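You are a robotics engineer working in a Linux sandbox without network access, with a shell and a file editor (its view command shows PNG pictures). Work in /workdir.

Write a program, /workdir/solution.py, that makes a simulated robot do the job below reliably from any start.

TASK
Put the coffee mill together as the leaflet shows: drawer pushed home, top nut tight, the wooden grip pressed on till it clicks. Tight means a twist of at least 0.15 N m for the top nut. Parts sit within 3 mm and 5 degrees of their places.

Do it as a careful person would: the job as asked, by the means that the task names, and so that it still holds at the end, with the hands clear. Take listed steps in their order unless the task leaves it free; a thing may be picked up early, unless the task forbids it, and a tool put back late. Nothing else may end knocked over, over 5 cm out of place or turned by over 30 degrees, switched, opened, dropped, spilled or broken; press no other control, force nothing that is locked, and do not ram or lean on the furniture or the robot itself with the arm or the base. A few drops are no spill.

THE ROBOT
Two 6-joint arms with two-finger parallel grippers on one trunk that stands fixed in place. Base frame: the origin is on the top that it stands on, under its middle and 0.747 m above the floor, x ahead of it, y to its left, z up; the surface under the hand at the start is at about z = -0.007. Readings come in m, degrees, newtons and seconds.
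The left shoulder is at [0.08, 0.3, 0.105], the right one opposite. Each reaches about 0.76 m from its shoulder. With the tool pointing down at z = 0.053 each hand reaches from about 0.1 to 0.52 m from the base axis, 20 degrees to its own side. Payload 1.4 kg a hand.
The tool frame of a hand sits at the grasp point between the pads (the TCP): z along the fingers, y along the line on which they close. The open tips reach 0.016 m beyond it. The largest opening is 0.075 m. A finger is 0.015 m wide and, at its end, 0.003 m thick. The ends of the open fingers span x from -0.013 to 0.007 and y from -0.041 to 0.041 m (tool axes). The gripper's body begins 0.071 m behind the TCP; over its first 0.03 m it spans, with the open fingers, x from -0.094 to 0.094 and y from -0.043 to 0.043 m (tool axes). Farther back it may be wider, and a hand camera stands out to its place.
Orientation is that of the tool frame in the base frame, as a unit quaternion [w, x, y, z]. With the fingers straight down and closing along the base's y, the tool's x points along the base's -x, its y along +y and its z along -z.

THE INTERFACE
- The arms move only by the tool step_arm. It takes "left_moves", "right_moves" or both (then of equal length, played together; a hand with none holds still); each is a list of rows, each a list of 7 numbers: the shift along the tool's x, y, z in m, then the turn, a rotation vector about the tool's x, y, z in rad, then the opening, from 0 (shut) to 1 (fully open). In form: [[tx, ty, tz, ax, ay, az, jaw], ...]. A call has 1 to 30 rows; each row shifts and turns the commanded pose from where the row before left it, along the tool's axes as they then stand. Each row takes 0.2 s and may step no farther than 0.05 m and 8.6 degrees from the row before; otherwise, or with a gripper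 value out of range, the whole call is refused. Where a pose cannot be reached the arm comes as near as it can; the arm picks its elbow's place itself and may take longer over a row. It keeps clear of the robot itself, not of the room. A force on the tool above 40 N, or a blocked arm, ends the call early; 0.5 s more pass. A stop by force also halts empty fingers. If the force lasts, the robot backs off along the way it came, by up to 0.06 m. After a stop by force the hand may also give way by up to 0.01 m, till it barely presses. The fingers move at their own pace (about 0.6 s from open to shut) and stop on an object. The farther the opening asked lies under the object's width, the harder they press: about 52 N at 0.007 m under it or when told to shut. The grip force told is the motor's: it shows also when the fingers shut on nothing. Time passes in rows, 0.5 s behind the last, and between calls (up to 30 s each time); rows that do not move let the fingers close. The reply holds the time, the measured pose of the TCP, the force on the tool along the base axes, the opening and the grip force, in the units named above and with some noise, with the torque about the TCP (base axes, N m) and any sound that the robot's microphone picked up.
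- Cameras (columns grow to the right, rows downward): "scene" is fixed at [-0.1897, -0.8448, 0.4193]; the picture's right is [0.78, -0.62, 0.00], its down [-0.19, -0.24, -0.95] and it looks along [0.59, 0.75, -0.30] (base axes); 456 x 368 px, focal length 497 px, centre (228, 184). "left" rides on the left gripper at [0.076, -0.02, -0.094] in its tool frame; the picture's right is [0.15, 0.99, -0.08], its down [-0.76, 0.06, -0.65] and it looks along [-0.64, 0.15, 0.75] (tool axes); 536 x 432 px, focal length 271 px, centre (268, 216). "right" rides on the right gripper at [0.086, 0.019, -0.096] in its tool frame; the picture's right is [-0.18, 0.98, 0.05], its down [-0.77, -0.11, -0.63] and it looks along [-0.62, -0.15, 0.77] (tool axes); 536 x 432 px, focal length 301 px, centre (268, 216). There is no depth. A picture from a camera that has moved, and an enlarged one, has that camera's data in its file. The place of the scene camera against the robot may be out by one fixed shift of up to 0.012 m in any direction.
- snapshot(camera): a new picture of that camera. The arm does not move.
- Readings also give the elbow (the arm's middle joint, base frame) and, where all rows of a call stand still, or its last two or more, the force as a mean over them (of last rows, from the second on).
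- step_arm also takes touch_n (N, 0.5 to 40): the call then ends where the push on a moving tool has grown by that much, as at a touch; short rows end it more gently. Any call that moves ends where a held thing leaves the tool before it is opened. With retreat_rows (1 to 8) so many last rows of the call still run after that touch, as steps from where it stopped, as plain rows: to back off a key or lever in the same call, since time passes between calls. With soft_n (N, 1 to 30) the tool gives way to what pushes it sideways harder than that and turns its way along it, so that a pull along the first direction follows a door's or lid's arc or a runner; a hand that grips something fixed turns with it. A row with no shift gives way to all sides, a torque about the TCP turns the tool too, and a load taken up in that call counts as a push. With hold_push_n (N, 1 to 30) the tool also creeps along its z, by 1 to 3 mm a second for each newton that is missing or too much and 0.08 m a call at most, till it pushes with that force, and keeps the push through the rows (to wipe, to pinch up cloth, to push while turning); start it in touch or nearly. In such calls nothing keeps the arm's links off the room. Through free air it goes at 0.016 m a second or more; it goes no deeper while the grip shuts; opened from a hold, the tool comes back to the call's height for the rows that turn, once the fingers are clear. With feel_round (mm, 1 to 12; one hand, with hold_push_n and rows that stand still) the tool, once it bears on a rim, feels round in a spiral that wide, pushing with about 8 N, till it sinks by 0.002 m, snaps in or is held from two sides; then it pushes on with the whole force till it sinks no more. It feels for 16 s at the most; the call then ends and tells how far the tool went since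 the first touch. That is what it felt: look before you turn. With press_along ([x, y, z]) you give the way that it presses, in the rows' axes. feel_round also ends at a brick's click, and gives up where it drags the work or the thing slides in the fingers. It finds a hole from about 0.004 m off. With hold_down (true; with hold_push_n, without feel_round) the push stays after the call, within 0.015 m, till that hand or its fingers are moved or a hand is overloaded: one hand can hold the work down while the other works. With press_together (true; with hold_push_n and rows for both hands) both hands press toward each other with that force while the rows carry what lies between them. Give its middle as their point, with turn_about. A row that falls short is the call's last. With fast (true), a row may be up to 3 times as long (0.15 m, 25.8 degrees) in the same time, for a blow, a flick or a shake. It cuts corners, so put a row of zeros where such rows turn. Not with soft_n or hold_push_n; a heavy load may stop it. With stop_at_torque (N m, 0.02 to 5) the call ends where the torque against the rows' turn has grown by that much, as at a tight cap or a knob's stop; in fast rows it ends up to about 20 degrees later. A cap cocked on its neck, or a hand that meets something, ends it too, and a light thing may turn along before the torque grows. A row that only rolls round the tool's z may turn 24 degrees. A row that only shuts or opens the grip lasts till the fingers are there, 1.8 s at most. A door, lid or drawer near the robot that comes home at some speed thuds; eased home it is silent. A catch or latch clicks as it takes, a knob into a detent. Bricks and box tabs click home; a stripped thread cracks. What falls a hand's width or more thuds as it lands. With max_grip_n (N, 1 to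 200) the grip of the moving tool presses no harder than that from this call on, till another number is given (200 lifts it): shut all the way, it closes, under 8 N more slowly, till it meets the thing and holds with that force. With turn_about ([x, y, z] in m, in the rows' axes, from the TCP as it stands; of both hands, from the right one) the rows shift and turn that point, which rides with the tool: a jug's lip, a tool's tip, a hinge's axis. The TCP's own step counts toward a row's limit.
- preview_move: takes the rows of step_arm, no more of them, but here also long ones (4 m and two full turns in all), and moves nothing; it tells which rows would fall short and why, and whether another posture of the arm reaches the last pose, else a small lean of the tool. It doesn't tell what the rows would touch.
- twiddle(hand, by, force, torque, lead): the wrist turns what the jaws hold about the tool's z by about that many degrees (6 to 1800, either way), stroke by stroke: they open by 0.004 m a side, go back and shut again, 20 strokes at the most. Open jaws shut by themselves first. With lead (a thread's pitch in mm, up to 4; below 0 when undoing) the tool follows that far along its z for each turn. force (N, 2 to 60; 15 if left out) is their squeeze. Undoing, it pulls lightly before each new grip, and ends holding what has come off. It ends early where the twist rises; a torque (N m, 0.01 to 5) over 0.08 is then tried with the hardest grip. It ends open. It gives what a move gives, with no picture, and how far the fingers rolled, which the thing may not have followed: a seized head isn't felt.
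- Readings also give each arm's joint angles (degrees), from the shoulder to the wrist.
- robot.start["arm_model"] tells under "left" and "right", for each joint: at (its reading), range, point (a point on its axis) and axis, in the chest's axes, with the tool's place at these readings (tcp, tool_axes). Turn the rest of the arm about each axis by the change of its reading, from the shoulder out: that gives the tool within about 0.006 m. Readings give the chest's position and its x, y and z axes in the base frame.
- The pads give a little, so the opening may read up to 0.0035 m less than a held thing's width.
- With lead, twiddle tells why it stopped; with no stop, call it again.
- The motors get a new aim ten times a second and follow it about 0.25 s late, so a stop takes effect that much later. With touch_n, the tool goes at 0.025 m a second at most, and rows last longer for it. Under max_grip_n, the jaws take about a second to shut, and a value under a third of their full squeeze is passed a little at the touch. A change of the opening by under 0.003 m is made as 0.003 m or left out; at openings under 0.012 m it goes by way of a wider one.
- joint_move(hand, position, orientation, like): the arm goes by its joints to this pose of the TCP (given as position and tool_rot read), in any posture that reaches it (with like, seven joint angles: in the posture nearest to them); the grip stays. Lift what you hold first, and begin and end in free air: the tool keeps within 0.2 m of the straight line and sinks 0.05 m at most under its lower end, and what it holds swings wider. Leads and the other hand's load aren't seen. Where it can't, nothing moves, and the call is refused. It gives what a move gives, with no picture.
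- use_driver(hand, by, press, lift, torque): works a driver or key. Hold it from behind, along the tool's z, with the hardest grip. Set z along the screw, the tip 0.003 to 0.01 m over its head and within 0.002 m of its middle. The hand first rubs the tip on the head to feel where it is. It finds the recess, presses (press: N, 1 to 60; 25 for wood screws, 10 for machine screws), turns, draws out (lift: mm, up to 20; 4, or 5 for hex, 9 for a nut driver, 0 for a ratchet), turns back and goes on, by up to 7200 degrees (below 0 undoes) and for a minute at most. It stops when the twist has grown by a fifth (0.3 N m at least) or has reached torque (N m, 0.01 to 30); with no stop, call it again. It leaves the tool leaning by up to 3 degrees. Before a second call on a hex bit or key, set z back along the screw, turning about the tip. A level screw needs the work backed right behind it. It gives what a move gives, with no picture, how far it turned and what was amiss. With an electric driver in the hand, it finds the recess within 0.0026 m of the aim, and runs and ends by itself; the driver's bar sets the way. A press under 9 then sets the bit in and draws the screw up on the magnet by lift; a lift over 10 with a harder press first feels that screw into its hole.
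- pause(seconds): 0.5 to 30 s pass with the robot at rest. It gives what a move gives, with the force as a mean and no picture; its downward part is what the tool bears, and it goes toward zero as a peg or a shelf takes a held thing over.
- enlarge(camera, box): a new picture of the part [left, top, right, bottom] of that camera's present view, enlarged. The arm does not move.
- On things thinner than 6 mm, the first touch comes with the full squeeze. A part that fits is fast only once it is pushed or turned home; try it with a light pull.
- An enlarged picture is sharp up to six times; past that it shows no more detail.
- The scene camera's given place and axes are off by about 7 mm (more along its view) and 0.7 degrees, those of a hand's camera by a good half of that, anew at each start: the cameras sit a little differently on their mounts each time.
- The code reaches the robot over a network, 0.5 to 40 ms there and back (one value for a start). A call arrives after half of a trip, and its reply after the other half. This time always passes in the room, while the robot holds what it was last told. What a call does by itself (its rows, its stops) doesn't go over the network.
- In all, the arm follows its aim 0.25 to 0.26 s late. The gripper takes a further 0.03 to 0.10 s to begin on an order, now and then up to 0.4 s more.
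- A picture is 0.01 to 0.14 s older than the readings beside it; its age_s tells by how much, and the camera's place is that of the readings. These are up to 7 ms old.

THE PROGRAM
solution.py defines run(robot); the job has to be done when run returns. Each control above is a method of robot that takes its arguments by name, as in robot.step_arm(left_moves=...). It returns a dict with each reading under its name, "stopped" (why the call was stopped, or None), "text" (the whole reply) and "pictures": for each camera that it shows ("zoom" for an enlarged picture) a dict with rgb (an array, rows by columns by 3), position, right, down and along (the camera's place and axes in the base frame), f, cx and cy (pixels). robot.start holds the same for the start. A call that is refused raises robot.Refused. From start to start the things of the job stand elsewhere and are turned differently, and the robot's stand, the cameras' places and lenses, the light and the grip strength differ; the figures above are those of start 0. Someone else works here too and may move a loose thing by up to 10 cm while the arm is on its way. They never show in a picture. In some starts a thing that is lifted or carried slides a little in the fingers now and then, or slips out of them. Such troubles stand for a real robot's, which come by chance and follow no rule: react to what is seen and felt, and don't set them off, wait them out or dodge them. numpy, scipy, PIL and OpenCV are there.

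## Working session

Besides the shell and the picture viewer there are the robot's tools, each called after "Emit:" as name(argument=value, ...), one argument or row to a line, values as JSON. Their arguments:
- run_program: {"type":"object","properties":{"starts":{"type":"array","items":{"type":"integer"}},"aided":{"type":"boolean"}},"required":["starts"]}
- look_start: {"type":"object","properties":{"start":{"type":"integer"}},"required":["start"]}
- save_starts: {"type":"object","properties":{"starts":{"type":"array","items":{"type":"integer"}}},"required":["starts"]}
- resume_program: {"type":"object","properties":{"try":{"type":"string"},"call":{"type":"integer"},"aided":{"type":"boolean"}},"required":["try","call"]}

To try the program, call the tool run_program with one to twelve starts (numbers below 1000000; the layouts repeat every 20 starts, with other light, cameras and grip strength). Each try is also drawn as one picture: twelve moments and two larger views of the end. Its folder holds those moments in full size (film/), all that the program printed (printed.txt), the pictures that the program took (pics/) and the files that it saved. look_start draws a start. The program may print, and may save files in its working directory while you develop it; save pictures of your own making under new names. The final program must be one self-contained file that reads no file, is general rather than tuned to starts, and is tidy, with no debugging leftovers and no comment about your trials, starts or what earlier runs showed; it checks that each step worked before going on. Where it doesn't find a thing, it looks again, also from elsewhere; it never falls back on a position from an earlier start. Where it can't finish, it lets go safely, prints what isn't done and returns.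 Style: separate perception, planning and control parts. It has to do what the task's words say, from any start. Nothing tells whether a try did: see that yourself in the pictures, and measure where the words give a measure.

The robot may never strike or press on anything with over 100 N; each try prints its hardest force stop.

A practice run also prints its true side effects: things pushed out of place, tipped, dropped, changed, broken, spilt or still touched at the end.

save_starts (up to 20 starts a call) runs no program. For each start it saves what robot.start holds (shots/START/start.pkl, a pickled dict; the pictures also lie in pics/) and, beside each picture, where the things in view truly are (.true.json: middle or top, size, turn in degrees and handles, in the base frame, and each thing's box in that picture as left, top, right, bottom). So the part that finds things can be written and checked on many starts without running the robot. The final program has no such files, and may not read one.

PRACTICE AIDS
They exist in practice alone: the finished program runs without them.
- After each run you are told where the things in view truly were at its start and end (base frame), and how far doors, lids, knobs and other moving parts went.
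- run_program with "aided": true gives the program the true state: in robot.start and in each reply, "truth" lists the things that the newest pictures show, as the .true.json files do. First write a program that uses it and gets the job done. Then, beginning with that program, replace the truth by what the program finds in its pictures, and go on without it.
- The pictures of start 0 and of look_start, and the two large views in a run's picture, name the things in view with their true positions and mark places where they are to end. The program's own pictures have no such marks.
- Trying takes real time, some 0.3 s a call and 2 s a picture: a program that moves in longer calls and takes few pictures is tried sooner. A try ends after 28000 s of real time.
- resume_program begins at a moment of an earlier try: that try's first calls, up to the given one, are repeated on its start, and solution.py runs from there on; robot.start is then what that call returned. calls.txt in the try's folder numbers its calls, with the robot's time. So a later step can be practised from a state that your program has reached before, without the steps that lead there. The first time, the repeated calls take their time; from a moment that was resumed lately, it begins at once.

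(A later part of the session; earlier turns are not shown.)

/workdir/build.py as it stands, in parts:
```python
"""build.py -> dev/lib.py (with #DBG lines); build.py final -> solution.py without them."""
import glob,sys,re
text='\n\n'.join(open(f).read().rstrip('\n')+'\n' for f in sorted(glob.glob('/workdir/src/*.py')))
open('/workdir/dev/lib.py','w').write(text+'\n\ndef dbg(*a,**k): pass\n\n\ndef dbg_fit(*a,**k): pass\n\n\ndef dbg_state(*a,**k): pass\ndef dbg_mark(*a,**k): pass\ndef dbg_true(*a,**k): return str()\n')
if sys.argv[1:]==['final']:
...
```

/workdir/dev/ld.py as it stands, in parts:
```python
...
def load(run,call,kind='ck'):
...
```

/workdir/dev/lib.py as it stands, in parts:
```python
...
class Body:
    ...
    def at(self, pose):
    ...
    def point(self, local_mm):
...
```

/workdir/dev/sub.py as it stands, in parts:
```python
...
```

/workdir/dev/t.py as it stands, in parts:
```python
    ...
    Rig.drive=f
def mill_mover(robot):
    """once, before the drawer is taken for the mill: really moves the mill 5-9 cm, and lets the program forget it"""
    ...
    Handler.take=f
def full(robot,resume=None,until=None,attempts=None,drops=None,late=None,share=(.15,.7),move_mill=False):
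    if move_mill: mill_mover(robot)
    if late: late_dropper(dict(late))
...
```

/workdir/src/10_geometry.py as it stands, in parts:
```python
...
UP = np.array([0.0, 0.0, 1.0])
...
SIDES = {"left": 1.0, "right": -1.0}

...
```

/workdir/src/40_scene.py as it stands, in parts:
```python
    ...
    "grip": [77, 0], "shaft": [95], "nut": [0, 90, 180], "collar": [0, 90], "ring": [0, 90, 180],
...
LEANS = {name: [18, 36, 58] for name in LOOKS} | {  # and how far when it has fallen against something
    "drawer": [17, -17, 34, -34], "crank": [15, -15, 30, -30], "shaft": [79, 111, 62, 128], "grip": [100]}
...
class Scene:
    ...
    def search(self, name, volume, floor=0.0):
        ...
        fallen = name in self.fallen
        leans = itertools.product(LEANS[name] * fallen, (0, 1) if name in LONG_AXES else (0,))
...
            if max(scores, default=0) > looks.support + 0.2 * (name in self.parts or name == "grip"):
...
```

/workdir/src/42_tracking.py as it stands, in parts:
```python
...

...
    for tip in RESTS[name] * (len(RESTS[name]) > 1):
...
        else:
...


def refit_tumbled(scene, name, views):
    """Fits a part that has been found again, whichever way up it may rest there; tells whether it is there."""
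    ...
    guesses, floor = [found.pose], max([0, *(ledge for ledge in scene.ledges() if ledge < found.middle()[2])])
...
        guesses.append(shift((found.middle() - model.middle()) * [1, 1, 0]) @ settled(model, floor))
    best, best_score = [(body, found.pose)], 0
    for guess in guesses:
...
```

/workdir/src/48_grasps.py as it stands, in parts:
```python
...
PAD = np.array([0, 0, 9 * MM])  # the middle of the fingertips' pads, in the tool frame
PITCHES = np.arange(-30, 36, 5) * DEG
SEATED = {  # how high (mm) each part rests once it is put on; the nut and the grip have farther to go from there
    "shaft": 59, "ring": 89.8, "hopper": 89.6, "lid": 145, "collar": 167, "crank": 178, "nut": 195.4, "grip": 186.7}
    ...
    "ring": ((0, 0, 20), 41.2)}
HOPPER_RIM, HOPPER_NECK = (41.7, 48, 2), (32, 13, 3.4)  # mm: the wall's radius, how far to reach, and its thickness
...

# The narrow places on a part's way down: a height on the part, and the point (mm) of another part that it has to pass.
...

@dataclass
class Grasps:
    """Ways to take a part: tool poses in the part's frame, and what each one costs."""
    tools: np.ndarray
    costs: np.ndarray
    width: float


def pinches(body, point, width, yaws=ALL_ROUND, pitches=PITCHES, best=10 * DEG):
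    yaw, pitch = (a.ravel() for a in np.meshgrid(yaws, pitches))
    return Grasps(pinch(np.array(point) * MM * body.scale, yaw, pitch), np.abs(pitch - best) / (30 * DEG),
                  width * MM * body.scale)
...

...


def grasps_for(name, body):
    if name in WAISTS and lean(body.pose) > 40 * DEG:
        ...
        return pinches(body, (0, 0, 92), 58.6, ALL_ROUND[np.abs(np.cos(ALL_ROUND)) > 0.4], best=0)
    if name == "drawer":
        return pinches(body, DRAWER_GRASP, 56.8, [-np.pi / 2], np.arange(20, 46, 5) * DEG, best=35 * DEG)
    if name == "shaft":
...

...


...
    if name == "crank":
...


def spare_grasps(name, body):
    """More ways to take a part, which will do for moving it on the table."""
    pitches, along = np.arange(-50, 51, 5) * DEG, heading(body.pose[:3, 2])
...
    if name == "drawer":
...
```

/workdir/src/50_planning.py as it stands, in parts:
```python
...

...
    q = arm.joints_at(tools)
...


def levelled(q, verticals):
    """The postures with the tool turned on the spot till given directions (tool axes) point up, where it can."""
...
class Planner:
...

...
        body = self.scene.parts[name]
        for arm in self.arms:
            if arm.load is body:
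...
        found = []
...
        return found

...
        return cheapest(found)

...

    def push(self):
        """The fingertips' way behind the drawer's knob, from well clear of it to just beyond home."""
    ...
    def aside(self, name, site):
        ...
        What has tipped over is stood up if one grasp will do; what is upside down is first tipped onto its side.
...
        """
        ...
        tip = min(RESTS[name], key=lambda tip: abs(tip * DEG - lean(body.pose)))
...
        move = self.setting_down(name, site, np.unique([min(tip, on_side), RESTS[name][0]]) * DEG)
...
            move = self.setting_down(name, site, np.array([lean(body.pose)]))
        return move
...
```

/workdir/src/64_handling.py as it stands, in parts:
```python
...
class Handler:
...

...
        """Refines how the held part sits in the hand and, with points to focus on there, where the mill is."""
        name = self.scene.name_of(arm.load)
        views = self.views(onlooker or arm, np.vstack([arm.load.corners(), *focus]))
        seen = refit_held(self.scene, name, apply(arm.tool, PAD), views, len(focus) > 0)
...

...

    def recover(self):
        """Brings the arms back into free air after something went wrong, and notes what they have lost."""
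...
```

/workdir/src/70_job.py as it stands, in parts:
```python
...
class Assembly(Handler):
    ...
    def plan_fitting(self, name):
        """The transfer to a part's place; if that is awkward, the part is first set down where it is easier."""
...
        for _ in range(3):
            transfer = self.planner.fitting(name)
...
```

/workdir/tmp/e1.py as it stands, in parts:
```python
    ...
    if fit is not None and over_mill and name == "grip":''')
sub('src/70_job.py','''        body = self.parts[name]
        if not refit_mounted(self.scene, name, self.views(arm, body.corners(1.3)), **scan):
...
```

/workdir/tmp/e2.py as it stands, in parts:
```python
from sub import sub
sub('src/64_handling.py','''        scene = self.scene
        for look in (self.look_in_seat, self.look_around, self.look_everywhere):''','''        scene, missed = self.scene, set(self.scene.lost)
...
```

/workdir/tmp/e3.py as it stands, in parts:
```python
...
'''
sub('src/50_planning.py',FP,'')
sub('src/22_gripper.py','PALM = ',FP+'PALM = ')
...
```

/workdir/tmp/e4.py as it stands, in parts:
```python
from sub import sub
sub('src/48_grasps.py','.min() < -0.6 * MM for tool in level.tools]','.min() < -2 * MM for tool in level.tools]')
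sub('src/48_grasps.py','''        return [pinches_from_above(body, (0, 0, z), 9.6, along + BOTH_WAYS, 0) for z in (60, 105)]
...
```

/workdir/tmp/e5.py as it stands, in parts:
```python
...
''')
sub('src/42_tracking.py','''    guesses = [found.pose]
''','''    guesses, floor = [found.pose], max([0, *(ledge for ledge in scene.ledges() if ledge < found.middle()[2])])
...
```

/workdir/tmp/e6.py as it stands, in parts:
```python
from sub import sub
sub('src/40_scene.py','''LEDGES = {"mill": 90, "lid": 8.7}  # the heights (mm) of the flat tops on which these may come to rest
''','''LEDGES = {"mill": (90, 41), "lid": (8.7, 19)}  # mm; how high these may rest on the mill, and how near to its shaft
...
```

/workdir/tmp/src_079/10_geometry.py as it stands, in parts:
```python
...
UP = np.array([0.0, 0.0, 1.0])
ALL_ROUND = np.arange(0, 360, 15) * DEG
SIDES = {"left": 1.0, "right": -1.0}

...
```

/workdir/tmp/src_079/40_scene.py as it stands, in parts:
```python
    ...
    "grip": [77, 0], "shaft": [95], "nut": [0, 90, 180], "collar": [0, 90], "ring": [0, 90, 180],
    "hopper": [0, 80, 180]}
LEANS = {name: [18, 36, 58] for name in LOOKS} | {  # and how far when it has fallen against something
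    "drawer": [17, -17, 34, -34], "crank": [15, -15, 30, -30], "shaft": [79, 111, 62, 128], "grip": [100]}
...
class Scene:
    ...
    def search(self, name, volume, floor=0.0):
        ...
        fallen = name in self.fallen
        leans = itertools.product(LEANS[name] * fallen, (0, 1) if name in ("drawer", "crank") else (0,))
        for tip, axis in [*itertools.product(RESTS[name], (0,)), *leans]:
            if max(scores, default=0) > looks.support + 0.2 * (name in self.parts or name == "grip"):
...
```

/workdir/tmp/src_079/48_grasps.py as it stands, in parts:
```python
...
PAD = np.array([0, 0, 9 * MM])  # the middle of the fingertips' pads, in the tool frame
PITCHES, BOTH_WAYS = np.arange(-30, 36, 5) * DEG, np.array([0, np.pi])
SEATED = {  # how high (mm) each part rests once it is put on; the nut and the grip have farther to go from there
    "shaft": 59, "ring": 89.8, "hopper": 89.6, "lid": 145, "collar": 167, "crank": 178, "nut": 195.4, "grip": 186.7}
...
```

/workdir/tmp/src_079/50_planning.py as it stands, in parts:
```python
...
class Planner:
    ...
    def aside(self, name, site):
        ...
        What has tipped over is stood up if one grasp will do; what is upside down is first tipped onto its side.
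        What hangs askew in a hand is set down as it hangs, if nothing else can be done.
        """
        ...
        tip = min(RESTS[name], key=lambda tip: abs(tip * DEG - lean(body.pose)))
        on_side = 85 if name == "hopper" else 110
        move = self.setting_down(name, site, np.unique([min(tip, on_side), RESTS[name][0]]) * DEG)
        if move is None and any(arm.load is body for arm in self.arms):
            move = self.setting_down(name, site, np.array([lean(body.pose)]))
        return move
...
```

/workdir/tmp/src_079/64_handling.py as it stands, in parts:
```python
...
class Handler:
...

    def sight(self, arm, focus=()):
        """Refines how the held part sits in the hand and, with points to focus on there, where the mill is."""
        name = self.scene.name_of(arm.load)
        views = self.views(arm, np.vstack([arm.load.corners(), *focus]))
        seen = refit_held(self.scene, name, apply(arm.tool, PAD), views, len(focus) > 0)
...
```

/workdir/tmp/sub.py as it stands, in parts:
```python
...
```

View /workdir/tmp/m.png

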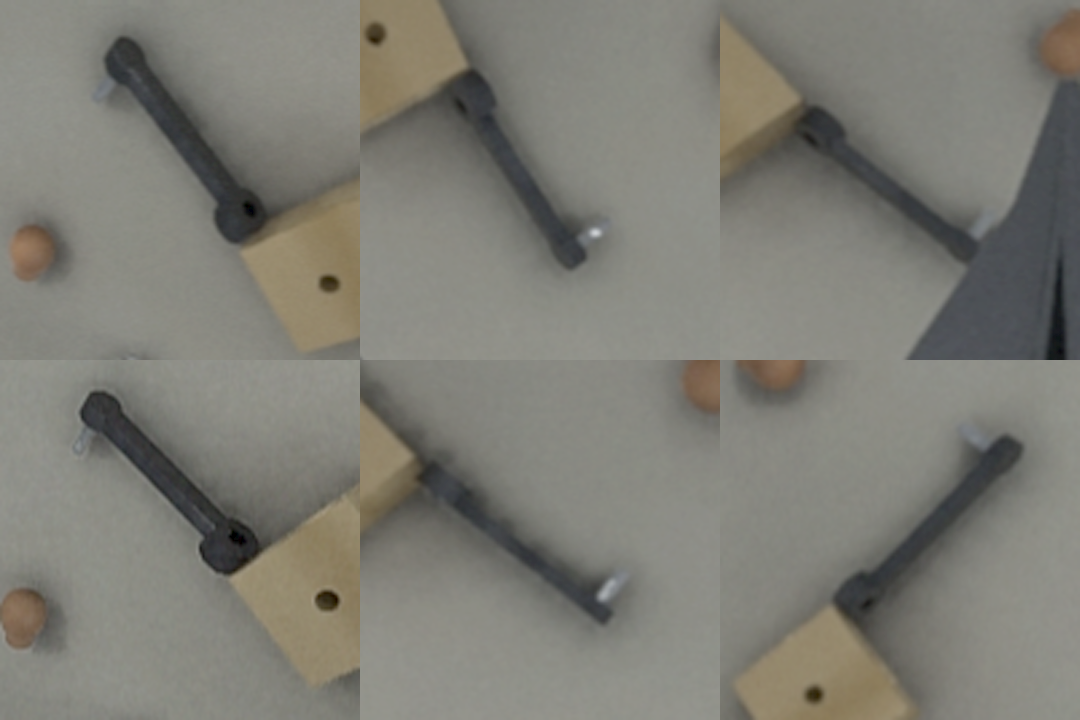

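```bash
cd /workdir && cat > tmp/e7.py <<'EOF'
from sub import sub
sub('src/40_scene.py','''    "hopper": [0, 80, 180]}
''','''    "hopper": [0, 80, 180], "lid": [0, 180], "crank": [0, 105, -105], "drawer": [0, 90, -90, 180]}
LONG_AXES = {"crank": 0, "drawer": 1}  # about which these roll over
''')
sub('src/40_scene.py','''(0, 1) if name in ("drawer", "crank") else (0,))
        for tip, axis in [*itertools.product(RESTS[name], (0,)), *leans]:''','''(0, 1) if name in LONG_AXES else (0,))
        for tip, axis in [*itertools.product(RESTS[name], [LONG_AXES.get(name, 0)]), *leans]:''')
sub('src/42_tracking.py','''def refit_tumbled(scene''','''def rest_turns(name, pose):
    """The ways in which a part that seems to have some pose may truly be turned."""
    for tip in RESTS[name] * (len(RESTS[name]) > 1):
        if name in LONG_AXES:
            yaws = heading(pose[:3, LONG_AXES[name]]) + LONG_AXES[name] * np.pi / 2 + BOTH_WAYS
        else:
            yaws = heading(pose[:3, 2]) + (ALL_ROUND[::3] if tip % 180 else ALL_ROUND[:1])
        yield from turn(2, yaws) @ turn(LONG_AXES.get(name, 1), tip * DEG)


def refit_tumbled(scene''')
sub('src/42_tracking.py','''    for tip in RESTS[name] * (len(RESTS[name]) > 1):
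        for yaw in ALL_ROUND[::3] if tip % 180 else [0]:
            model = body.at(turn(2, heading(found.pose[:3, 2]) + yaw) @ turn(1, tip * DEG))
            guesses.append(shift((found.middle() - model.middle()) * [1, 1, 0]) @ settled(model, floor))
''','''    for model in map(body.at, rest_turns(name, found.pose)):
        guesses.append(shift((found.middle() - model.middle()) * [1, 1, 0]) @ settled(model, floor))
''')
sub('src/10_geometry.py','''ALL_ROUND = np.arange(0, 360, 15) * DEG
''','''ALL_ROUND, BOTH_WAYS = np.arange(0, 360, 15) * DEG, np.array([0, np.pi])
''')
sub('src/48_grasps.py','''PITCHES, BOTH_WAYS = np.arange(-30, 36, 5) * DEG, np.array([0, np.pi])
''','''PITCHES = np.arange(-30, 36, 5) * DEG
''')
sub('src/48_grasps.py','''how far to reach, and its thickness
''','''how far to reach, and its thickness
LID_SKIRT = (38.25, 5, 2.5)
PASSED = ("drawer", "lid", "crank")  # the parts that are set right side up by passing them from hand to hand
''')
sub('src/48_grasps.py','''def grasps_for(name, body):''','''def pinches_of_upper_side(body, axis, point, depth, width):
    """Grasps of a body that has rolled over about an axis, in which the tips reach so far past a point."""
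    rolls = turn(axis, np.arange(4) * np.pi / 2)
    side = shift(np.array(point) * MM * body.scale) @ rolls[lean(body.pose @ rolls).argmin()]
    some = pinches(body, (0, 0, -depth), width, BOTH_WAYS + axis * np.pi / 2)
    return replace(some, tools=side @ some.tools)


def grasps_for(name, body):''')
sub('src/48_grasps.py','''    if name == "drawer":
        return [pinches(body, (0, y, 14)''','''    if name in PASSED and lean(body.pose) > 60 * DEG:
        return overturned_grasps(name, body)
    if name == "drawer":
        return [pinches(body, (0, y, 14)''')
sub('src/48_grasps.py','''def spare_grasps(name, body):''','''def overturned_grasps(name, body):
    """Ways to take a part that lies on its side or upside down, which leave its usual grasp to the other hand."""
    if name == "lid":
        return [pinches_of_wall(body, *LID_SKIRT, np.array([0, 10]) * DEG, np.pi)]
    if name == "crank":
        return [pinches_of_upper_side(body, 0, (x, 0, 3.8), 4, 7) for x in (40, 56)]
    depth, width = (-12, 32.8) if lying(body) else (2, 56.6)
    return [pinches_of_upper_side(body, 1, (0, y, 16.4), depth, width) for y in (55, 78)]


def spare_grasps(name, body):''')
sub('src/50_planning.py','''    def push(self):''','''    def picks(self, name):
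        """The best few ways to pick up an overturned part, or the way in which a hand already holds it so."""
        body = self.scene.parts[name]
        for arm in self.arms:
            if arm.load is body:
                return [Transfer(arm, inverse(arm.hold), arm.gap, None, 0)] * int(lean(arm.hold) < 120 * DEG)
        found = []
        for arm, grasps in itertools.product(self.arms, overturned_grasps(name, body) * overturned(name, body)):
            costs = grasps.costs + self.taking(arm, body, grasps)
            found += [Transfer(arm, grasps.tools[k], grasps.width, None, costs[k])
                      for k in peaks(1 / (1 + costs), grasps.tools[:, :3, 0], 0.4, 5, 0)]
        return found

    def handover(self, name):
        """How one hand holds an overturned part out, and the other one takes it by its top; or None."""
        body, found = self.scene.parts[name], []
        tops = grasps_for(name, body)
        ways_in = way_to(tops.tools, 35 * MM * UP)
        poses = shift(self.random.uniform([0.18, -0.25, 0.12], [0.42, 0.25, 0.4], (20000, 3)))
        poses[:, :3, :3] = Rotation.from_quat(self.random.normal(size=(len(poses), 4))).as_matrix()
        for pick in self.picks(name):
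            giver, taker = pick.arm, self.other(pick.arm)
            way_out = way_to(pick.grasp, -40 * MM * pick.grasp[:3, 2])
            costs = pick.cost + air_cost(giver, poses @ way_out[:, None])
            best = np.argsort(costs)[:60000 // len(ways_in)]
            best = best[np.isfinite(costs[best])]
            costs = costs[best, None] + tops.costs + air_cost(taker, poses[best, None] @ ways_in.swapaxes(0, 1)[:, None])
            order = np.argsort(costs, axis=None)[:min(80, np.isfinite(costs).sum())]
            for k, top in zip(*np.unravel_index(order, costs.shape)):
                pose = poses[best[k]]
                if costs[k, top] < getattr(cheapest(found), "cost", np.inf):
                    give = replace(pick, stations=pose @ way_out @ inverse(pick.grasp))
                    option = Handover(give, ways_in[top], tops.width, costs[k, top])
                    option.cost += self.crowding(body, option)
                    found += [option] * int(np.isfinite(option.cost))
        return cheapest(found)

    def crowding(self, body, handover):
        """What it costs that the arms come near to each other, and to other things, in a handover."""
        give, taker = handover.give, self.other(handover.give.arm)
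        gaps = opening_for(give.width), opening_for(handover.width)
        giving, taking = give.arm.joints_at(give.stations @ give.grasp), taker.joints_at(give.stations[-1] @ handover.way)
        between_arms = apart(cover(taker, taking, gaps[1]), cover(give.arm, giving, gaps[0])).min()
        space = min(self.clearance(give.arm, giving, gaps[0], part=body).min(),
                    self.clearance(taker, taking, gaps[1], part=body).min(),
                    nearest(self.scene.others(self.scene.name_of(body)), as_balls(body.at(give.stations).skin())).min())
        return shortfall(between_arms, 12 * MM, 30 * MM) + shortfall(space, 20 * MM, 30 * MM)

    def push(self):''')
sub('src/50_planning.py','''def levelled(q, verticals):''','''def air_cost(arm, tools):
    """The posture cost of tool poses in mid-air, which is infinite where the arm might flip or swing round."""
    q = arm.joints_at(tools)
    steady = (q > ELBOW_UP).all(-1) & (norm(arm_points(q)[..., 3, :2], axis=-1) > 0.08)
    return np.where(steady.all(0), posture_cost(arm, q), np.inf)


def levelled(q, verticals):''')
sub('src/48_grasps.py','''    if name in PASSED and lean(body.pose) > 60 * DEG:
        return overturned_grasps''','''    if overturned(name, body):
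        return overturned_grasps''')
sub('src/48_grasps.py','''def overturned_grasps(name, body):''','''def overturned(name, body):
    return bool(name in PASSED and lean(body.pose) > 60 * DEG)


def overturned_grasps(name, body):''')
sub('src/48_grasps.py','''@dataclass
class NutWork:''','''@dataclass
class Handover:
    """How one arm holds a part out, and by which tool poses, in the part's frame, the other one comes to take it."""
    give: Transfer
    way: np.ndarray
    width: float
    cost: float


@dataclass
class NutWork:''')
sub('src/50_planning.py','''        on_side = 85 if name == "hopper" else 110
        move = self.setting_down(name, site, np.unique([min(tip, on_side), RESTS[name][0]]) * DEG)
        if move is None and any(arm.load is body for arm in self.arms):
''','''        on_side = 0 if name in PASSED else 85 if name == "hopper" else 110
        move = self.setting_down(name, site, np.unique([min(tip, on_side), RESTS[name][0]]) * DEG)
        if move is None and (overturned(name, body) or any(arm.load is body for arm in self.arms)):
''')
sub('src/50_planning.py','''        What hangs askew in a hand is set down as it hangs, if nothing else can be done.''','''        If nothing else can be done, a part is set down as it lies, or as it hangs in a hand.''')
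sub('src/64_handling.py','''    def sight(self, arm, focus=()):
        """Refines how the held part sits in the hand and, with points to focus on there, where the mill is."""
        name = self.scene.name_of(arm.load)
        views = self.views(arm, np.vstack''','''    def sight(self, arm, focus=(), onlooker=None):
        """Refines how the held part sits in the hand and, with points to focus on there, where the mill is."""
        name = self.scene.name_of(arm.load)
        views = self.views(onlooker or arm, np.vstack''')
sub('src/64_handling.py','''    def recover(self):''','''    def hand_over(self, name, handover):
        """Picks a part up with one hand, and takes it from there with the other."""
        rig, body, giver = self.rig, self.parts[name], handover.give.arm
        taker = self.planner.other(giver)
        dbg("TEXT", "handover", giver.side, handover.cost, handover.give.stations[-1][:3, 3] / MM)  #DBG
        self.fetch(name, handover.give, body.corners(), 40 * DEG)
        rig.slide(giver, giver.way[-1])
        self.enter(taker, body.pose @ handover.way, opening_for(handover.width))
        self.sight(giver, onlooker=taker)
        rig.slide(taker, body.pose @ lifted(handover.way[0], -5 * MM))
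        rig.slide(taker, body.pose @ lifted(handover.way[-1], 3 * MM))
        self.sight(giver, onlooker=taker)
        self.close_on(taker, name, body.pose @ handover.way[-1], handover.width)
        taker.weight, taker.way = giver.weight, []
        self.release(giver)
        rig.withdraw(giver)
        self.sight(taker)

    def recover(self):''')
sub('src/70_job.py','''        """The transfer to a part's place; if that is awkward, the part is first set down where it is easier."""
''','''        """The transfer to a part's place; if that is awkward, the part is first set down where it is easier."""
        if name in PASSED and (handover := self.planner.handover(name)):
            self.hand_over(name, handover)
''')
EOF
./py tmp/e7.py && python3 build.py && awk 'length>120 && !/#DBG/ {print FILENAME": "FNR}' src/*.py; ls runs/072_start170/ck_* | head -30; grep -h MARK runs/072_start170/log.txt | head -30
```

```text
src/50_planning.py: 326
src/50_planning.py: 341
runs/072_start170/ck_0072.pkl
runs/072_start170/ck_0186.pkl
runs/072_start170/ck_0204.pkl
runs/072_start170/ck_0221.pkl
runs/072_start170/ck_0331.pkl
runs/072_start170/ck_0354.pkl
runs/072_start170/ck_0487.pkl
runs/072_start170/ck_0523.pkl
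72 68s MARK put the drawer in
186 226s MARK push the drawer home
204 250s MARK put the shaft on
221 277s MARK put the shaft on
331 453s MARK put the ring on
354 485s MARK put the ring on
487 810s MARK put the ring on
523 948s MARK put the ring on
```

```bash
cd /workdir && cat > tmp/e8.py <<'EOF'
from sub import sub
sub('src/50_planning.py','lean(arm.hold) < 120 * DEG','lean(arm.hold) < 110 * DEG')
sub('src/50_planning.py','''            costs = costs[best, None] + tops.costs + air_cost(taker, poses[best, None] @ ways_in.swapaxes(0, 1)[:, None])
''','''            taking = air_cost(taker, poses[best, None] @ ways_in.swapaxes(0, 1)[:, None])
            costs = costs[best, None] + tops.costs + taking
''')
sub('src/50_planning.py','''        giving, taking = give.arm.joints_at(give.stations @ give.grasp), taker.joints_at(give.stations[-1] @ handover.way)
''','''        giving = give.arm.joints_at(give.stations @ give.grasp)
        taking = taker.joints_at(give.stations[-1] @ handover.way)
''')
EOF
./py tmp/e8.py; python3 build.py; for r in runs/060* runs/062*; do echo $r $(grep -h "MARK put the \(crank\|lid\|drawer\)" $r/log.txt | awk '{print $1":"$6}'); done
cat > tmp/h1.py <<'EOF'
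from ld import *
import re,time,sys
lib.dbg=lambda *a,**k:None
rnd=np.random.default_rng(0)
for r in sorted(glob.glob('runs/06[02]*'))[int(sys.argv[1])::2][:3]:
    marks={}
    for l in open(r+'/log.txt'):
        m=re.match(r'(\d+) \S+ MARK put the (\w+)',l)
        if m: marks.setdefault(m[2],int(m[1]))
    for name,tip in [('crank',105),('crank',-105),('lid',180),('drawer',90),('drawer',-90),('drawer',180)]:
        job,_=load(r[5:],marks[name]); b=job.parts[name]
        m=b.at(turn(2,rnd.uniform(0,6.3))@turn(LONG_AXES.get(name,1),tip*DEG))
        b.pose=shift((b.middle()-m.middle())*[1,1,0])@settled(m)
        t=time.time(); n=len(job.planner.picks(name)); h=job.planner.handover(name); t=time.time()-t
        if h:
            g=h.give; tk=job.planner.other(g.arm)
            s=f'{g.arm.side} {h.cost:.1f} {g.stations[-1][:3,3]/MM} {(g.arm.joints_at(g.stations[-1]@g.grasp)/DEG).round()} {(tk.joints_at(g.stations[-1]@h.way[-1])/DEG).round()}'
            b.pose=g.stations[-1]; tk.load=b; tk.hold=inverse(h.way[-1]); s+=' fit %.1f'%getattr(job.planner.fitting(name),'cost',99)
        else: s='NONE'
        print(r[5:],name,tip,n,'%.0fs'%t,s,flush=True)
EOF
(./py tmp/h1.py 0 > tmp/h0.txt 2>&1 & ./py tmp/h1.py 1 > tmp/h1.txt 2>&1; wait); cat tmp/h0.txt tmp/h1.txt
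```

```text
runs/060_start139 72:drawer 367:lid 473:crank
runs/060_start140 72:drawer 77:drawer 451:lid 539:crank
runs/060_start141 72:drawer 373:lid 510:crank
runs/060_start142 72:drawer 315:lid 421:crank
runs/060_start143 72:drawer 398:lid 487:crank
runs/062_start150 72:drawer 357:lid 466:crank
runs/062_start151 72:drawer 365:lid 458:crank 484:crank
runs/062_start152 72:drawer 381:lid 469:crank
runs/062_start153 72:drawer 107:drawer 176:drawer 388:lid 480:crank
runs/062_start154 72:drawer 421:lid 507:crank
runs/062_start155 72:drawer 343:lid 350:lid 472:crank
060_start139 crank 105 3 2s right 1.8 [304.4  22.7 296.9] [ 62. -24. 139. -21.  18.  50.] [-45. -17.  98.  41.  12.  21.] fit 99.0
060_start139 crank -105 10 4s right 0.4 [226.   12.8 278.2] [ 34. -15. 108.  30. -30.  60.] [-50. -13.  88.  60.  11. -21.] fit 99.0
060_start139 lid 180 5 3s left 1.4 [303.2  28.1 349.9] [-26. -26. 141. -55.  47. -49.] [ 27.  -8.  99.  27. -49.  87.] fit 99.0
060_start139 drawer 90 10 1s left 0.4 [206.9   8.3 167.8] [-40. -36. 140.  24.  28.  78.] [ 42.   5.  95.  58. -33.  25.] fit 99.0
060_start139 drawer -90 12 2s right 0.0 [215.6 -72.7 141. ] [ 28.  -8. 109.  49. -22.  38.] [-64. -21. 144.  -7. -11. -73.] fit 99.0
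060_start139 drawer 180 12 1s left 0.0 [315.9   9.3 361.8] [-30. -16. 143. -61.  29.  86.] [ 21.  12.  67.  51. -66.  36.] fit 99.0
060_start141 crank 105 5 3s right 2.2 [277.2  28.  334.5] [ 42. -18. 101.  40. -29. -11.] [-77. -31. 127.   8. -39.  95.] fit 99.0
060_start141 crank -105 5 2s right 0.7 [227.4 -99.5 226.7] [ 51. -40. 121.  55.   5. -89.] [-48.  14.  80.  49.  52.  12.] fit 99.0
060_start141 lid 180 5 2s left 1.5 [283.5 -18.8 371.9] [-27.  -4. 102.  24.  65. -74.] [ 29. -28. 149. -67. -34.  40.] fit 99.0
060_start141 drawer 90 12 2s left 0.0 [274.7  61.9 169.6] [-18.  15.  90.  59.  41. -34.] [ 48.  -5. 112.  29.  -5.  70.] fit 99.0
060_start141 drawer -90 10 3s right 1.2 [211.3  53.7 264.7] [ 59. -34. 132.  -2.  17.  67.] [-66. -31. 105.  50. -22. -31.] fit 99.0
060_start141 drawer 180 9 1s left 0.0 [315.9   9.3 361.8] [-31. -16. 142. -61.  29.  87.] [ 22.  11.  69.  49. -66.  36.] fit 99.0
060_start143 crank 105 8 5s right 1.9 [257.   17.6 216.8] [ 66. -10. 109.  45. -12. -98.] [-29. -16. 119.  27.  57.  10.] fit 99.0
060_start143 crank -105 6 3s right 0.3 [309.2 -41.9 296.3] [ 19. -10. 102.  21. -45.  38.] [-58.  -5.  87.  40. -14. -13.] fit 99.0
060_start143 lid 180 10 5s left 1.4 [327.5  14.3 342. ] [-26. -21. 131. -42.  53. -40.] [ 22.  -8. 111.   6. -54.  96.] fit 99.0
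060_start143 drawer 90 4 1s left 0.3 [206.9   8.3 167.8] [-41. -36. 140.  24.  28.  78.] [ 41.   6.  95.  58. -34.  25.] fit 99.0
060_start143 drawer -90 5 2s left 3.4 [341.7 110.9 158.3] [  5.  -1. 126.  50.  41. -84.] [  74.   17.  120.  -12.   38. -112.] fit 99.0
060_start143 drawer 180 4 0s left 0.2 [227.2  30.8 309.5] [-23. -20. 150. -65.  36. -94.] [ 37. -30. 131.  -6. -31.  65.] fit 99.0
060_start140 crank 105 5 2s right 1.3 [278.7  32.8 242.2] [ 44.  -9. 103.  45. -31.   8.] [-61. -33. 130.  21.  -6.  79.] fit 99.0
060_start140 crank -105 6 3s right 1.5 [203.2 -48.  281. ] [ 58. -30. 104.  60.  -0. -83.] [-45.   3.  81.  56.  51.   1.] fit 1.1
060_start140 lid 180 5 3s left 1.4 [224.9 -20.  394.3] [-41. -27. 136. -55.  53. -21.] [ 37. -38. 113.  23. -25.  75.] fit 99.0
060_start140 drawer 90 10 1s left 0.4 [254.8 -99.  218. ] [-66. -15. 150. -45. -14.  97.] [ 47. -21. 101.  59.   0.  -1.] fit 99.0
060_start140 drawer -90 7 1s left 0.7 [326.6 -73.5 185.6] [-26.  28.  95.  61.  55. -98.] [ 73.  -0. 112.  52.  46. -78.] fit 99.0
060_start140 drawer 180 12 1s left 0.0 [315.9   9.3 361.8] [-31. -14. 141. -61.  29.  87.] [ 22.  11.  68.  49. -65.  37.] fit 99.0
060_start142 crank 105 8 4s right 0.7 [307.8 -23.8 339.1] [ 35. -22. 102.  41. -26.   9.] [-59. -19. 104.  32.  -2. 101.] fit 99.0
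060_start142 crank -105 10 5s right 0.4 [284.4 -16.6 253. ] [ 26.   3.  89.  47. -39.  40.] [-46. -11. 100.  39.  11. -28.] fit 99.0
060_start142 lid 180 5 3s left 1.6 [265.3 -51.7 352.2] [-35. -11. 118. -30.  54.  -8.] [ 13. -33. 137. -20. -57.  94.] fit 1.6
060_start142 drawer 90 12 2s left 0.0 [227.  -87.8 176.4] [-44. -10. 150. -52.  18. -73.] [ 68. -29. 119.  49.  36.  37.] fit 0.0
060_start142 drawer -90 10 4s right 2.5 [216.9  97.3 355.6] [ 66. -19. 106.   3.  27.  56.] [-67. -32.  88.  62. -31. -33.] fit 0.0
060_start142 drawer 180 11 1s left 0.0 [282.2  13.4 358.8] [-28. -19. 142. -54.  45.  70.] [ 24.  -9.  97.  28. -52.  67.] fit 0.0
062_start150 crank 105 5 3s right 0.5 [269.7 -58.2 192.3] [ 48. -28. 122.  45. -31. -94.] [-40.  13.  87.  49.  46. -12.] fit 1.2
062_start150 crank -105 4 2s right 0.4 [248.3  -8.8 226.6] [ 25. -21. 144. -30. -41.  66.] [-67.  -4.  90.  57. -20. -15.] fit 1.2
062_start150 lid 180 10 4s right 1.5 [240.7  10.  384.1] [ 32. -25. 128.  -8. -47.  97.] [-26. -28. 138. -59.  54. -45.] fit 1.6
062_start150 drawer 90 4 1s left 0.4 [287.3 -62.9 195.4] [-63.  -7. 103.  38. -17.  94.] [ 16. -14. 120.  26. -57.   4.] fit 1.5
062_start150 drawer -90 8 2s left 2.6 [325.2 -25.4 199.3] [-20.  27.  94.  68.  55. -78.] [ 73.  14.  95.  62.  48. -76.] fit 99.0
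062_start150 drawer 180 7 1s left 0.3 [315.9   9.3 361.8] [-26. -15. 140. -58.  14. -95.] [ 21.  14.  65.  52. -66.  35.] fit 1.5
```

```bash
cd /workdir && cat > tmp/e9.py <<'EOF'
from sub import sub
sub('dev/t.py','''def mill_mover(robot):''','''def flipper(flips):
    """drops a part, turned over, from as low as possible, till it has landed overturned once"""
    take=Handler.take; rnd=np.random.default_rng(3)
    def f(s,name,transfer):
        body=s.parts[name]
        if overturned(name,body): flips.pop(name,0)
        spot=body.middle(); take(s,name,transfer)
        if not flips.get(name) or transfer.stations[-1][2,3]<.008: return
        flips[name]-=1; arm=transfer.arm; N=20000; s.park(s.planner.other(arm))
        tips={'crank':(100,125),'lid':(125,150),'drawer':(85,150)}[name]
        R=turn(2,rnd.uniform(0,6.3,N))@turn(LONG_AXES.get(name,1),rnd.uniform(*tips,N)*rnd.choice([-1,1],N)*DEG)
        if name=='lid': R=R@turn(2,rnd.uniform(0,6.3,N))
        at=np.c_[rnd.uniform(.2,.42,N),rnd.uniform(-.45,.45,N),rnd.uniform(.04,.3,N)]
        P_=shift(at-body.at(R).middle())@R; T=P_@inverse(arm.hold)
        others=np.vstack([b.skin() for b in s.scene.others(name)])
        free=np.minimum(cdist(at[:,:2],others[:,:2]).min(1),s.scene.room.bare(at*[1,1,0]))
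        c=air_cost(arm,T[None])*.02+at[:,2]+np.maximum(.13-free,0)*3+(abs(T[:,2,1])*.3 if name=='lid' else 0)
        for k in np.argsort(c)[:1500]:
            q=arm.joints_at(T[k])
            if np.isfinite(c[k]) and s.planner.clearance(arm,q[None],load=body.at(arm.hold))[0]>.015: break
        s.go(arm,q); key=arm.side+'_moves'; dbg('TEXT flipped',name,at[k]/MM,lean(P_[k])/DEG)
        s.rig.reply=s.rig.robot.step_arm(**{key:[[0]*6+[1]]*6+[[0,0,-.02,0,0,0,1]]*2+[[0]*6+[1]]*3+[[0,0,.02,0,0,0,1]]*2+[[0]*7]*5}); arm.update(s.rig.reply)
        raise Trouble('dropped')
    Handler.take=f
def mill_mover(robot):''')
sub('dev/t.py','''move_mill=False):
''','''move_mill=False,flips=''):
    if flips: flipper({n:2 for n in flips.split()})
''')
EOF
./py tmp/e9.py; ./st "flips='drawer lid crank',until='tighten'"; cat solution.py
```

```text
import sys; sys.path.insert(0,'/workdir/dev')
from t import *
def run(robot): full(robot,flips='drawer lid crank',until='tighten')
```

Emit:
run_program(
  starts=[190,191,192],
  aided=true,
)

```text
start 190: the program ran to its end; ended at 877 s after 593 calls; force stops 0; side effects: none; picture: runs/080_start190/film.png
truly, at the start (base frame, m): mill body middle [0.222, -0.033, 0.049], turned 34.0 degrees; mill drawer middle [0.437, 0.103, 0.015], turned 75.0 degrees; burr shaft middle [0.407, -0.221, 0.073], turned -177.0 degrees; ring burr middle [0.247, -0.257, 0.008], turned -39.0 degrees; copper hopper middle [0.355, 0.269, 0.028], turned -8.0 degrees; hopper lid middle [0.412, -0.047, 0.009], turned -59.0 degrees; thrust collar middle [0.372, -0.435, 0.003], turned -170.0 degrees; crank middle [0.439, -0.388, 0.011], turned -129.0 degrees; top nut middle [0.372, -0.104, 0.007], turned 168.0 degrees;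 crank grip middle [0.413, -0.132, 0.01], turned 70.0 degrees; tube cap middle [0.432, 0.357, 0.006], turned -91.0 degrees; tube cap middle [0.357, 0.357, 0.006], turned -75.0 degrees; burr holder middle [0.407, -0.221, 0.01], turned -68.0 degrees; tube cap middle [0.513, 0.337, 0.006], turned -83.0 degrees; tube cap middle [0.245, 0.333, 0.006], turned -80.0 degrees; tube cap middle [0.302, 0.424, 0.006], turned -69.0 degrees
truly, at the end (base frame, m): mill body middle [0.258, -0.033, 0.049], turned -1.0 degrees; burr shaft middle [0.258, -0.035, 0.127], turned -79.0 degrees; copper hopper middle [0.258, -0.035, 0.117], turned -68.0 degrees; hopper lid middle [0.138, -0.018, 0.009], turned -73.0 degrees; thrust collar middle [0.372, -0.435, 0.003], turned -170.0 degrees; crank middle [0.439, -0.388, 0.011], turned -129.0 degrees; top nut middle [0.372, -0.104, 0.007], turned 168.0 degrees; tube cap middle [0.357, 0.357, 0.006], turned -75.0 degrees; tube cap middle [0.245, 0.333, 0.006], turned -80.0 degrees; tube cap middle [0.432, 0.357, 0.006], turned -91.0 degrees; tube cap middle [0.302, 0.424, 0.006], turned -69.0 degrees; tube cap middle [0.234, 0.419, 0.006], turned -124.0 degrees; tube cap middle [0.513, 0.337, 0.006], turned -83.0 degrees; tube cap middle [0.458, 0.444, 0.006], turned -105.0 degrees; dose stand middle [0.31, 0.654, 0.02], turned -71.0 degrees; leaflet middle [0.615, 0.592, 0.121], turned -86.0 degrees
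To put the drawer in: an arm was stopped short.
To put the drawer in: an arm was stopped short.
To put the drawer in: an arm was stopped short.
To put the drawer in: dropped.
To put the lid on: dropped.
To put the lid on: no free way for the right arm.
To put the lid on: no free way for the right arm.
To put the lid on: no free way for the right arm.
To put the lid on: no free way for the right arm.
To put the lid on: no free way for the right arm.
To put the lid on: no free way for the right arm.
To put the lid on: no free way for the right arm.
To put the lid on: no free way for the right arm.
GAVE UP put the lid on it didn't work in 9 attempts
593 calls 992s

start 191: the program ran to its end; ended at 958 s after 686 calls; force stops 0; side effects: none; picture: runs/080_start191/film.png
truly, at the start (base frame, m): mill body middle [0.446, 0.024, 0.047], turned 155.0 degrees; mill drawer middle [0.217, 0.274, 0.013], turned -37.0 degrees; burr shaft middle [0.47, -0.125, 0.071], turned -91.0 degrees; ring burr middle [0.363, -0.354, 0.006], turned 98.0 degrees; copper hopper middle [0.199, 0.118, 0.026], turned -112.0 degrees; hopper lid middle [0.412, 0.177, 0.007], turned 100.0 degrees; thrust collar middle [0.366, -0.21, 0.001], turned 42.0 degrees; crank middle [0.614, -0.268, 0.01], turned 85.0 degrees; top nut middle [0.424, -0.177, 0.005], turned 110.0 degrees; crank grip middle [0.319, -0.123, 0.008], turned 59.0 degrees; tube cap middle [0.353, 0.347, 0.005], turned -66.0 degrees; tube cap middle [0.416, 0.406, 0.005], turned -103.0 degrees; tube cap middle [0.476, 0.425, 0.005], turned -71.0 degrees; burr holder middle [0.47, -0.125, 0.008], turned -92.0 degrees; tube cap middle [0.235, 0.399, 0.005], turned -32.0 degrees; tube cap middle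 [0.337, 0.492, 0.005], turned -117.0 degrees
truly, at the end (base frame, m): mill body middle [0.298, 0.0, 0.047], turned -60.0 degrees; mill drawer middle [0.287, -0.007, 0.025], turned -60.0 degrees; burr shaft middle [0.297, 0.0, 0.123], turned -66.0 degrees; copper hopper middle [0.296, -0.001, 0.114], turned -141.0 degrees; hopper lid middle [0.356, -0.298, 0.007], turned -171.0 degrees; thrust collar middle [0.366, -0.21, 0.001], turned 42.0 degrees; crank middle [0.614, -0.268, 0.01], turned 85.0 degrees; top nut middle [0.424, -0.177, 0.005], turned 110.0 degrees; crank grip middle [0.319, -0.123, 0.008], turned 59.0 degrees; burr holder middle [0.472, -0.124, 0.008], turned -92.0 degrees; scrap tray middle [0.442, -0.563, 0.014], turned -77.0 degrees
To put the drawer in: the mill isn't where it was.
To put the drawer in: dropped.
To put the shaft on: the shaft doesn't go down.
To put the lid on: dropped.
To put the lid on: no free way for the left arm.
To put the lid on: no free way for the left arm.
To put the lid on: no free way for the left arm.
To put the lid on: no free way for the left arm.
To put the lid on: no free way for the left arm.
To put the lid on: no free way for the left arm.
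To put the lid on: no free way for the left arm.
To put the lid on: no free way for the left arm.
GAVE UP put the lid on it didn't work in 9 attempts
686 calls 1103s

start 192: the program ran to its end; ended at 2000 s after 1288 calls; force stops 0; side effects: bc thu cap was pushed out of place; bc mon cap was pushed out of place; picture: runs/080_start192/film.png
truly, at the start (base frame, m): mill body middle [0.395, -0.044, 0.053], turned -92.0 degrees; mill drawer middle [0.15, 0.056, 0.018], turned -176.0 degrees; burr shaft middle [0.381, -0.255, 0.077], turned 14.0 degrees; ring burr middle [0.364, -0.39, 0.01], turned -51.0 degrees; copper hopper middle [0.405, 0.253, 0.031], turned -19.0 degrees; hopper lid middle [0.382, 0.11, 0.011], turned -29.0 degrees; thrust collar middle [0.304, 0.003, 0.005], turned 118.0 degrees; crank middle [0.256, -0.143, 0.014], turned 151.0 degrees; top nut middle [0.364, -0.152, 0.009], turned 127.0 degrees; crank grip middle [0.519, -0.322, 0.012], turned -124.0 degrees; tube cap middle [0.403, 0.338, 0.008], turned -95.0 degrees; burr holder middle [0.381, -0.255, 0.012], turned -104.0 degrees; tube cap middle [0.479, 0.322, 0.008], turned -102.0 degrees; tube cap middle [0.399, 0.404, 0.008], turned -95.0 degrees; tube cap middle [0.463, 0.399, 0.008], turned -95.0 degrees; tube cap middle [0.273, 0.339, 0.008], turned -57.0 degrees
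truly, at the end (base frame, m): mill body middle [0.294, -0.033, 0.053], turned -60.0 degrees; mill drawer middle [0.282, -0.04, 0.029], turned -60.0 degrees; burr shaft middle [0.294, -0.033, 0.132], turned 115.0 degrees; copper hopper middle [0.294, -0.033, 0.123], turned -77.0 degrees; hopper lid middle [0.294, -0.033, 0.16], turned -91.0 degrees; thrust collar middle [0.294, -0.033, 0.176], turned 156.0 degrees; crank middle [0.318, 0.001, 0.193], turned 55.0 degrees; top nut middle [0.294, -0.033, 0.209], turned 138.0 degrees; crank grip middle [0.519, -0.322, 0.012], turned -124.0 degrees; burr holder middle [0.383, -0.254, 0.012], turned -104.0 degrees; leaflet middle [0.609, -0.039, 0.125], turned -93.0 degrees; tube cap middle [0.273, 0.339, 0.008], turned -56.0 degrees; tube cap middle [0.403, 0.338, 0.008], turned -95.0 degrees; tube cap middle [0.479, 0.322, 0.008], turned -102.0 degrees; tube cap middle [0.302, 0.409, 0.008], turned -106.0 degrees
To put the drawer in: the collar isn't where it was.
To put the drawer in: an arm was stopped in row 4 (right hand): the held thing left the tool; the commanded pose is now the measured one.
To put the drawer in: dropped.
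To put the drawer in: dropped.
To put the drawer in: an arm was stopped short.
To put the drawer in: no free way for the right arm.
To put the lid on: a pose is out of the left arm's reach.
To put the crank on: dropped.
To put the crank on: dropped.
1288 calls 2016s
```

```bash
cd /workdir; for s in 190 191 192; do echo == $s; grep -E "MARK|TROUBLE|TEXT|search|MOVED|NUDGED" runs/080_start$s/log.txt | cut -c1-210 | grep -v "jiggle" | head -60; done
```

```text
== 190
72 69s search mill [ 83.7 220.7 -29.7  51.2   0. ]
72 69s search hopper [ 64.8 349.7 275.6  30.7   0. ]
72 69s search lid [ 82.7 411.4 -40.1  10.1   0. ]
72 69s search drawer [ 76.2 433.5 110.9  17.5   0. ]
72 69s search crank [  73.   444.2 -380.7   13.     0. ]
72 69s search collar [  73.7  378.  -429.8    5.4    0. ]
72 69s search holder [  89.7  409.3 -214.6   12.5    0. ]
72 69s search grip [  91.1  414.1 -124.3   11.2   77. ]
72 69s search nut [ 80.7 372.7 -97.8   8.5   0. ]
72 69s search ring [  60.8  250.  -253.4   10.3    0. ]
72 69s MARK put the drawer in
100 136s TEXT right hand out of reach, approached as far as the arm can: row 1 (row 1: the arm would meet the other arm; short by 0.018 m and 5.0 degrees)
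100 136s TROUBLE an arm was stopped short
100 136s MARK put the drawer in
102 140s TEXT right hand out of reach, approached as far as the arm can: row 1 (row 1: the arm would meet the other arm; short by 0.013 m and 3.0 degrees)
102 140s TROUBLE an arm was stopped short
102 140s MARK put the drawer in
104 144s TEXT right hand out of reach, approached as far as the arm can: row 1 (row 1: the arm would meet the other arm; short by 0.013 m and 3.0 degrees)
104 144s TROUBLE an arm was stopped short
104 144s MARK put the drawer in
270 384s TEXT flipped drawer [395.2 120.4 176.4] 85.03
271 390s TROUBLE dropped
271 390s MARK put the drawer in
289 441s search drawer [ 74.4 536.1 206.1  16.9 178.8]
293 450s TEXT handover left 1.35 [289.3 -24.7 347.2]
391 572s MARK push the drawer home
409 610s MARK put the shaft on
454 656s MARK put the ring on
491 703s MARK put the hopper on
547 760s MARK put the lid on
570 790s NUDGED crank grip 7mm -65deg
576 810s TEXT flipped lid [339.2 316.4 262.8] 130.92
577 816s TEXT heard: thud
577 816s TROUBLE dropped
577 816s MARK put the lid on
579 817s TROUBLE no free way for the right arm
579 817s MARK put the lid on
581 826s TROUBLE no free way for the right arm
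581 826s MARK put the lid on
583 835s TROUBLE no free way for the right arm
583 835s MARK put the lid on
585 842s TROUBLE no free way for the right arm
585 842s MARK put the lid on
587 851s TROUBLE no free way for the right arm
587 851s MARK put the lid on
589 860s TROUBLE no free way for the right arm
589 860s MARK put the lid on
591 868s TROUBLE no free way for the right arm
591 868s MARK put the lid on
593 877s TROUBLE no free way for the right arm
== 191
72 68s search mill [ 84.9 434.1  23.3  50.6   0. ]
72 68s search hopper [ 64.7 186.8 116.9  31.    0. ]
72 68s search lid [ 87.5 399.7 176.   11.2   0. ]
72 68s search drawer [ 71.4 204.7 272.6  19.4   0. ]
72 68s search crank [  70.9  601.3 -269.9   13.4    0. ]
72 68s search collar [  80.9  353.5 -210.9    6.     0. ]
72 68s search holder [  90.8  457.7 -126.5   12.8    0. ]
72 68s search grip [  94.7  306.7 -123.7   13.    77. ]
72 68s search nut [  87.2  412.2 -177.8    9.1    0. ]
72 68s search ring [  66.   350.1 -355.6   11.     0. ]
72 68s MARK put the drawer in
76 110s MOVED mill body [0.446, 0.024, 0.047] [0.393, 0.061, 0.047] 155.00 158.00
80 113s TROUBLE the mill isn't where it was
80 113s MARK put the drawer in
98 164s search mill [ 81.1 381.6  59.3  51.1   0. ]
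192 295s TEXT flipped drawer [264.4 264.6 148.8] 85.72
193 300s TROUBLE dropped
193 300s MARK put the drawer in
212 352s search drawer
302 506s search drawer [ 64.8 520.4 409.2  29.1  90.6]
307 527s TEXT handover left 4.65 [354.7 -20.8 255.3]
375 604s MARK push the drawer home
395 630s MARK put the shaft on
542 754s TROUBLE the shaft doesn't go down
542 754s MARK put the shaft on
568 771s MARK put the ring on
608 820s MARK put the hopper on
653 863s MARK put the lid on
677 899s TEXT flipped lid [ 352.2 -372.1  252.4] 127.73
678 905s TEXT heard: thud
678 905s TROUBLE dropped
678 905s MARK put the lid on
679 906s TROUBLE no free way for the left arm
679 906s MARK put the lid on
680 913s TROUBLE no free way for the left arm
680 913s MARK put the lid on
681 920s TROUBLE no free way for the left arm
681 920s MARK put the lid on
682 928s TROUBLE no free way for the left arm
682 928s MARK put the lid on
683 936s TROUBLE no free way for the left arm
683 936s MARK put the lid on
684 943s TROUBLE no free way for the left arm
684 943s MARK put the lid on
685 951s TROUBLE no free way for the left arm
685 951s MARK put the lid on
686 958s TROUBLE no free way for the left arm
== 192
72 69s search mill [ 73.4 386.7 -42.5  56.1   0. ]
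72 69s search hopper [ 54.4 396.  254.7  34.2   0. ]
72 69s search lid [ 79.7 373.  112.1  14.6   0. ]
72 69s search drawer [ 73.4 140.6  57.1  22.3   0. ]
72 69s search crank [  64.   248.5 -142.2   19.1    0. ]
72 69s search collar [ 73.3 294.6   4.2  10.1   0. ]
72 69s search holder [  88.   373.  -253.8   16.8    0. ]
72 69s search grip [  83.5  510.5 -320.2   16.4   77. ]
72 69s search nut [  83.6  355.6 -150.3   13.4    0. ]
72 69s search ring [  62.3  356.3 -388.8   14.8    0. ]
72 69s MARK put the drawer in
108 142s MOVED thrust collar [0.304, 0.003, 0.005] [0.251, 0.087, 0.005] 118.00 131.00
112 145s TROUBLE the collar isn't where it was
112 145s MARK put the drawer in
131 200s search collar [ 76.5 242.1  88.1   6.2   1.7]
131 200s search collar
178 260s TEXT stopped in row 4 (right hand): the held thing left the tool; the commanded pose is now the measured one
178 260s TROUBLE an arm was stopped in row 4 (right hand): the held thing left the tool; the commanded pose is now the measured one
178 260s MARK put the drawer in
197 307s search mill [ 64.8 386.6 -37.9  53.    0. ]
274 412s TEXT flipped drawer [238.5 217.  166.1] 94.40
275 416s TEXT heard: thud
275 416s TROUBLE dropped
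275 416s MARK put the drawer in
296 474s search drawer
382 631s search drawer [ 52.4 472.2 386.1  17.9   0.6]
511 887s TEXT flipped drawer [232.1 207.9 162.9] 99.11
512 889s TEXT right hand out of reach, approached as far as the arm can: row 8 (row 8: joint 4 at its end (1 is at the shoulder); short by 0.009 m and 0.0 degrees) | heard: thud
512 889s TROUBLE dropped
512 889s MARK put the drawer in
513 890s TEXT right hand out of reach, approached as far as the arm can: row 1 (row 1: joint 4 at its end (1 is at the shoulder); short by 0.021 m and 1.0 degrees)
513 890s TROUBLE an arm was stopped short
513 890s MARK put the drawer in
516 893s TROUBLE no free way for the right arm
516 893s MARK put the drawer in
537 956s search drawer
629 1113s search drawer [ 66.7 198.5 402.3  18.1   0.8]
852 1397s MARK push the drawer home
870 1426s MARK put the shaft on
909 1463s MARK put the ring on
951 1517s MARK put the hopper on
1003 1575s MARK put the lid on
1026 1607s TROUBLE a pose is out of the left arm's reach
1026 1607s MARK put the lid on
1052 1642s MARK put the collar on
1100 1693s MARK put the crank on
1126 1735s TEXT flipped crank [ 281.5 -396.7  214.5] 101.57
1127 1740s TEXT heard: thud
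1127 1740s TROUBLE dropped
1127 1740s MARK put the crank on
1147 1792s search crank [  63.3  340.7 -442.6   14.6    3.7]
1174 1841s TEXT flipped crank [ 293.7 -380.6  147.3] 101.69
1175 1846s TEXT heard: thud, thud
1175 1846s TROUBLE dropped
1175 1846s MARK put the crank on
1195 1899s search crank [  65.5  235.2 -454.9   14.     3.5]
1240 1958s MARK put the nut on
1288 2000s MARK tighten the nut
```

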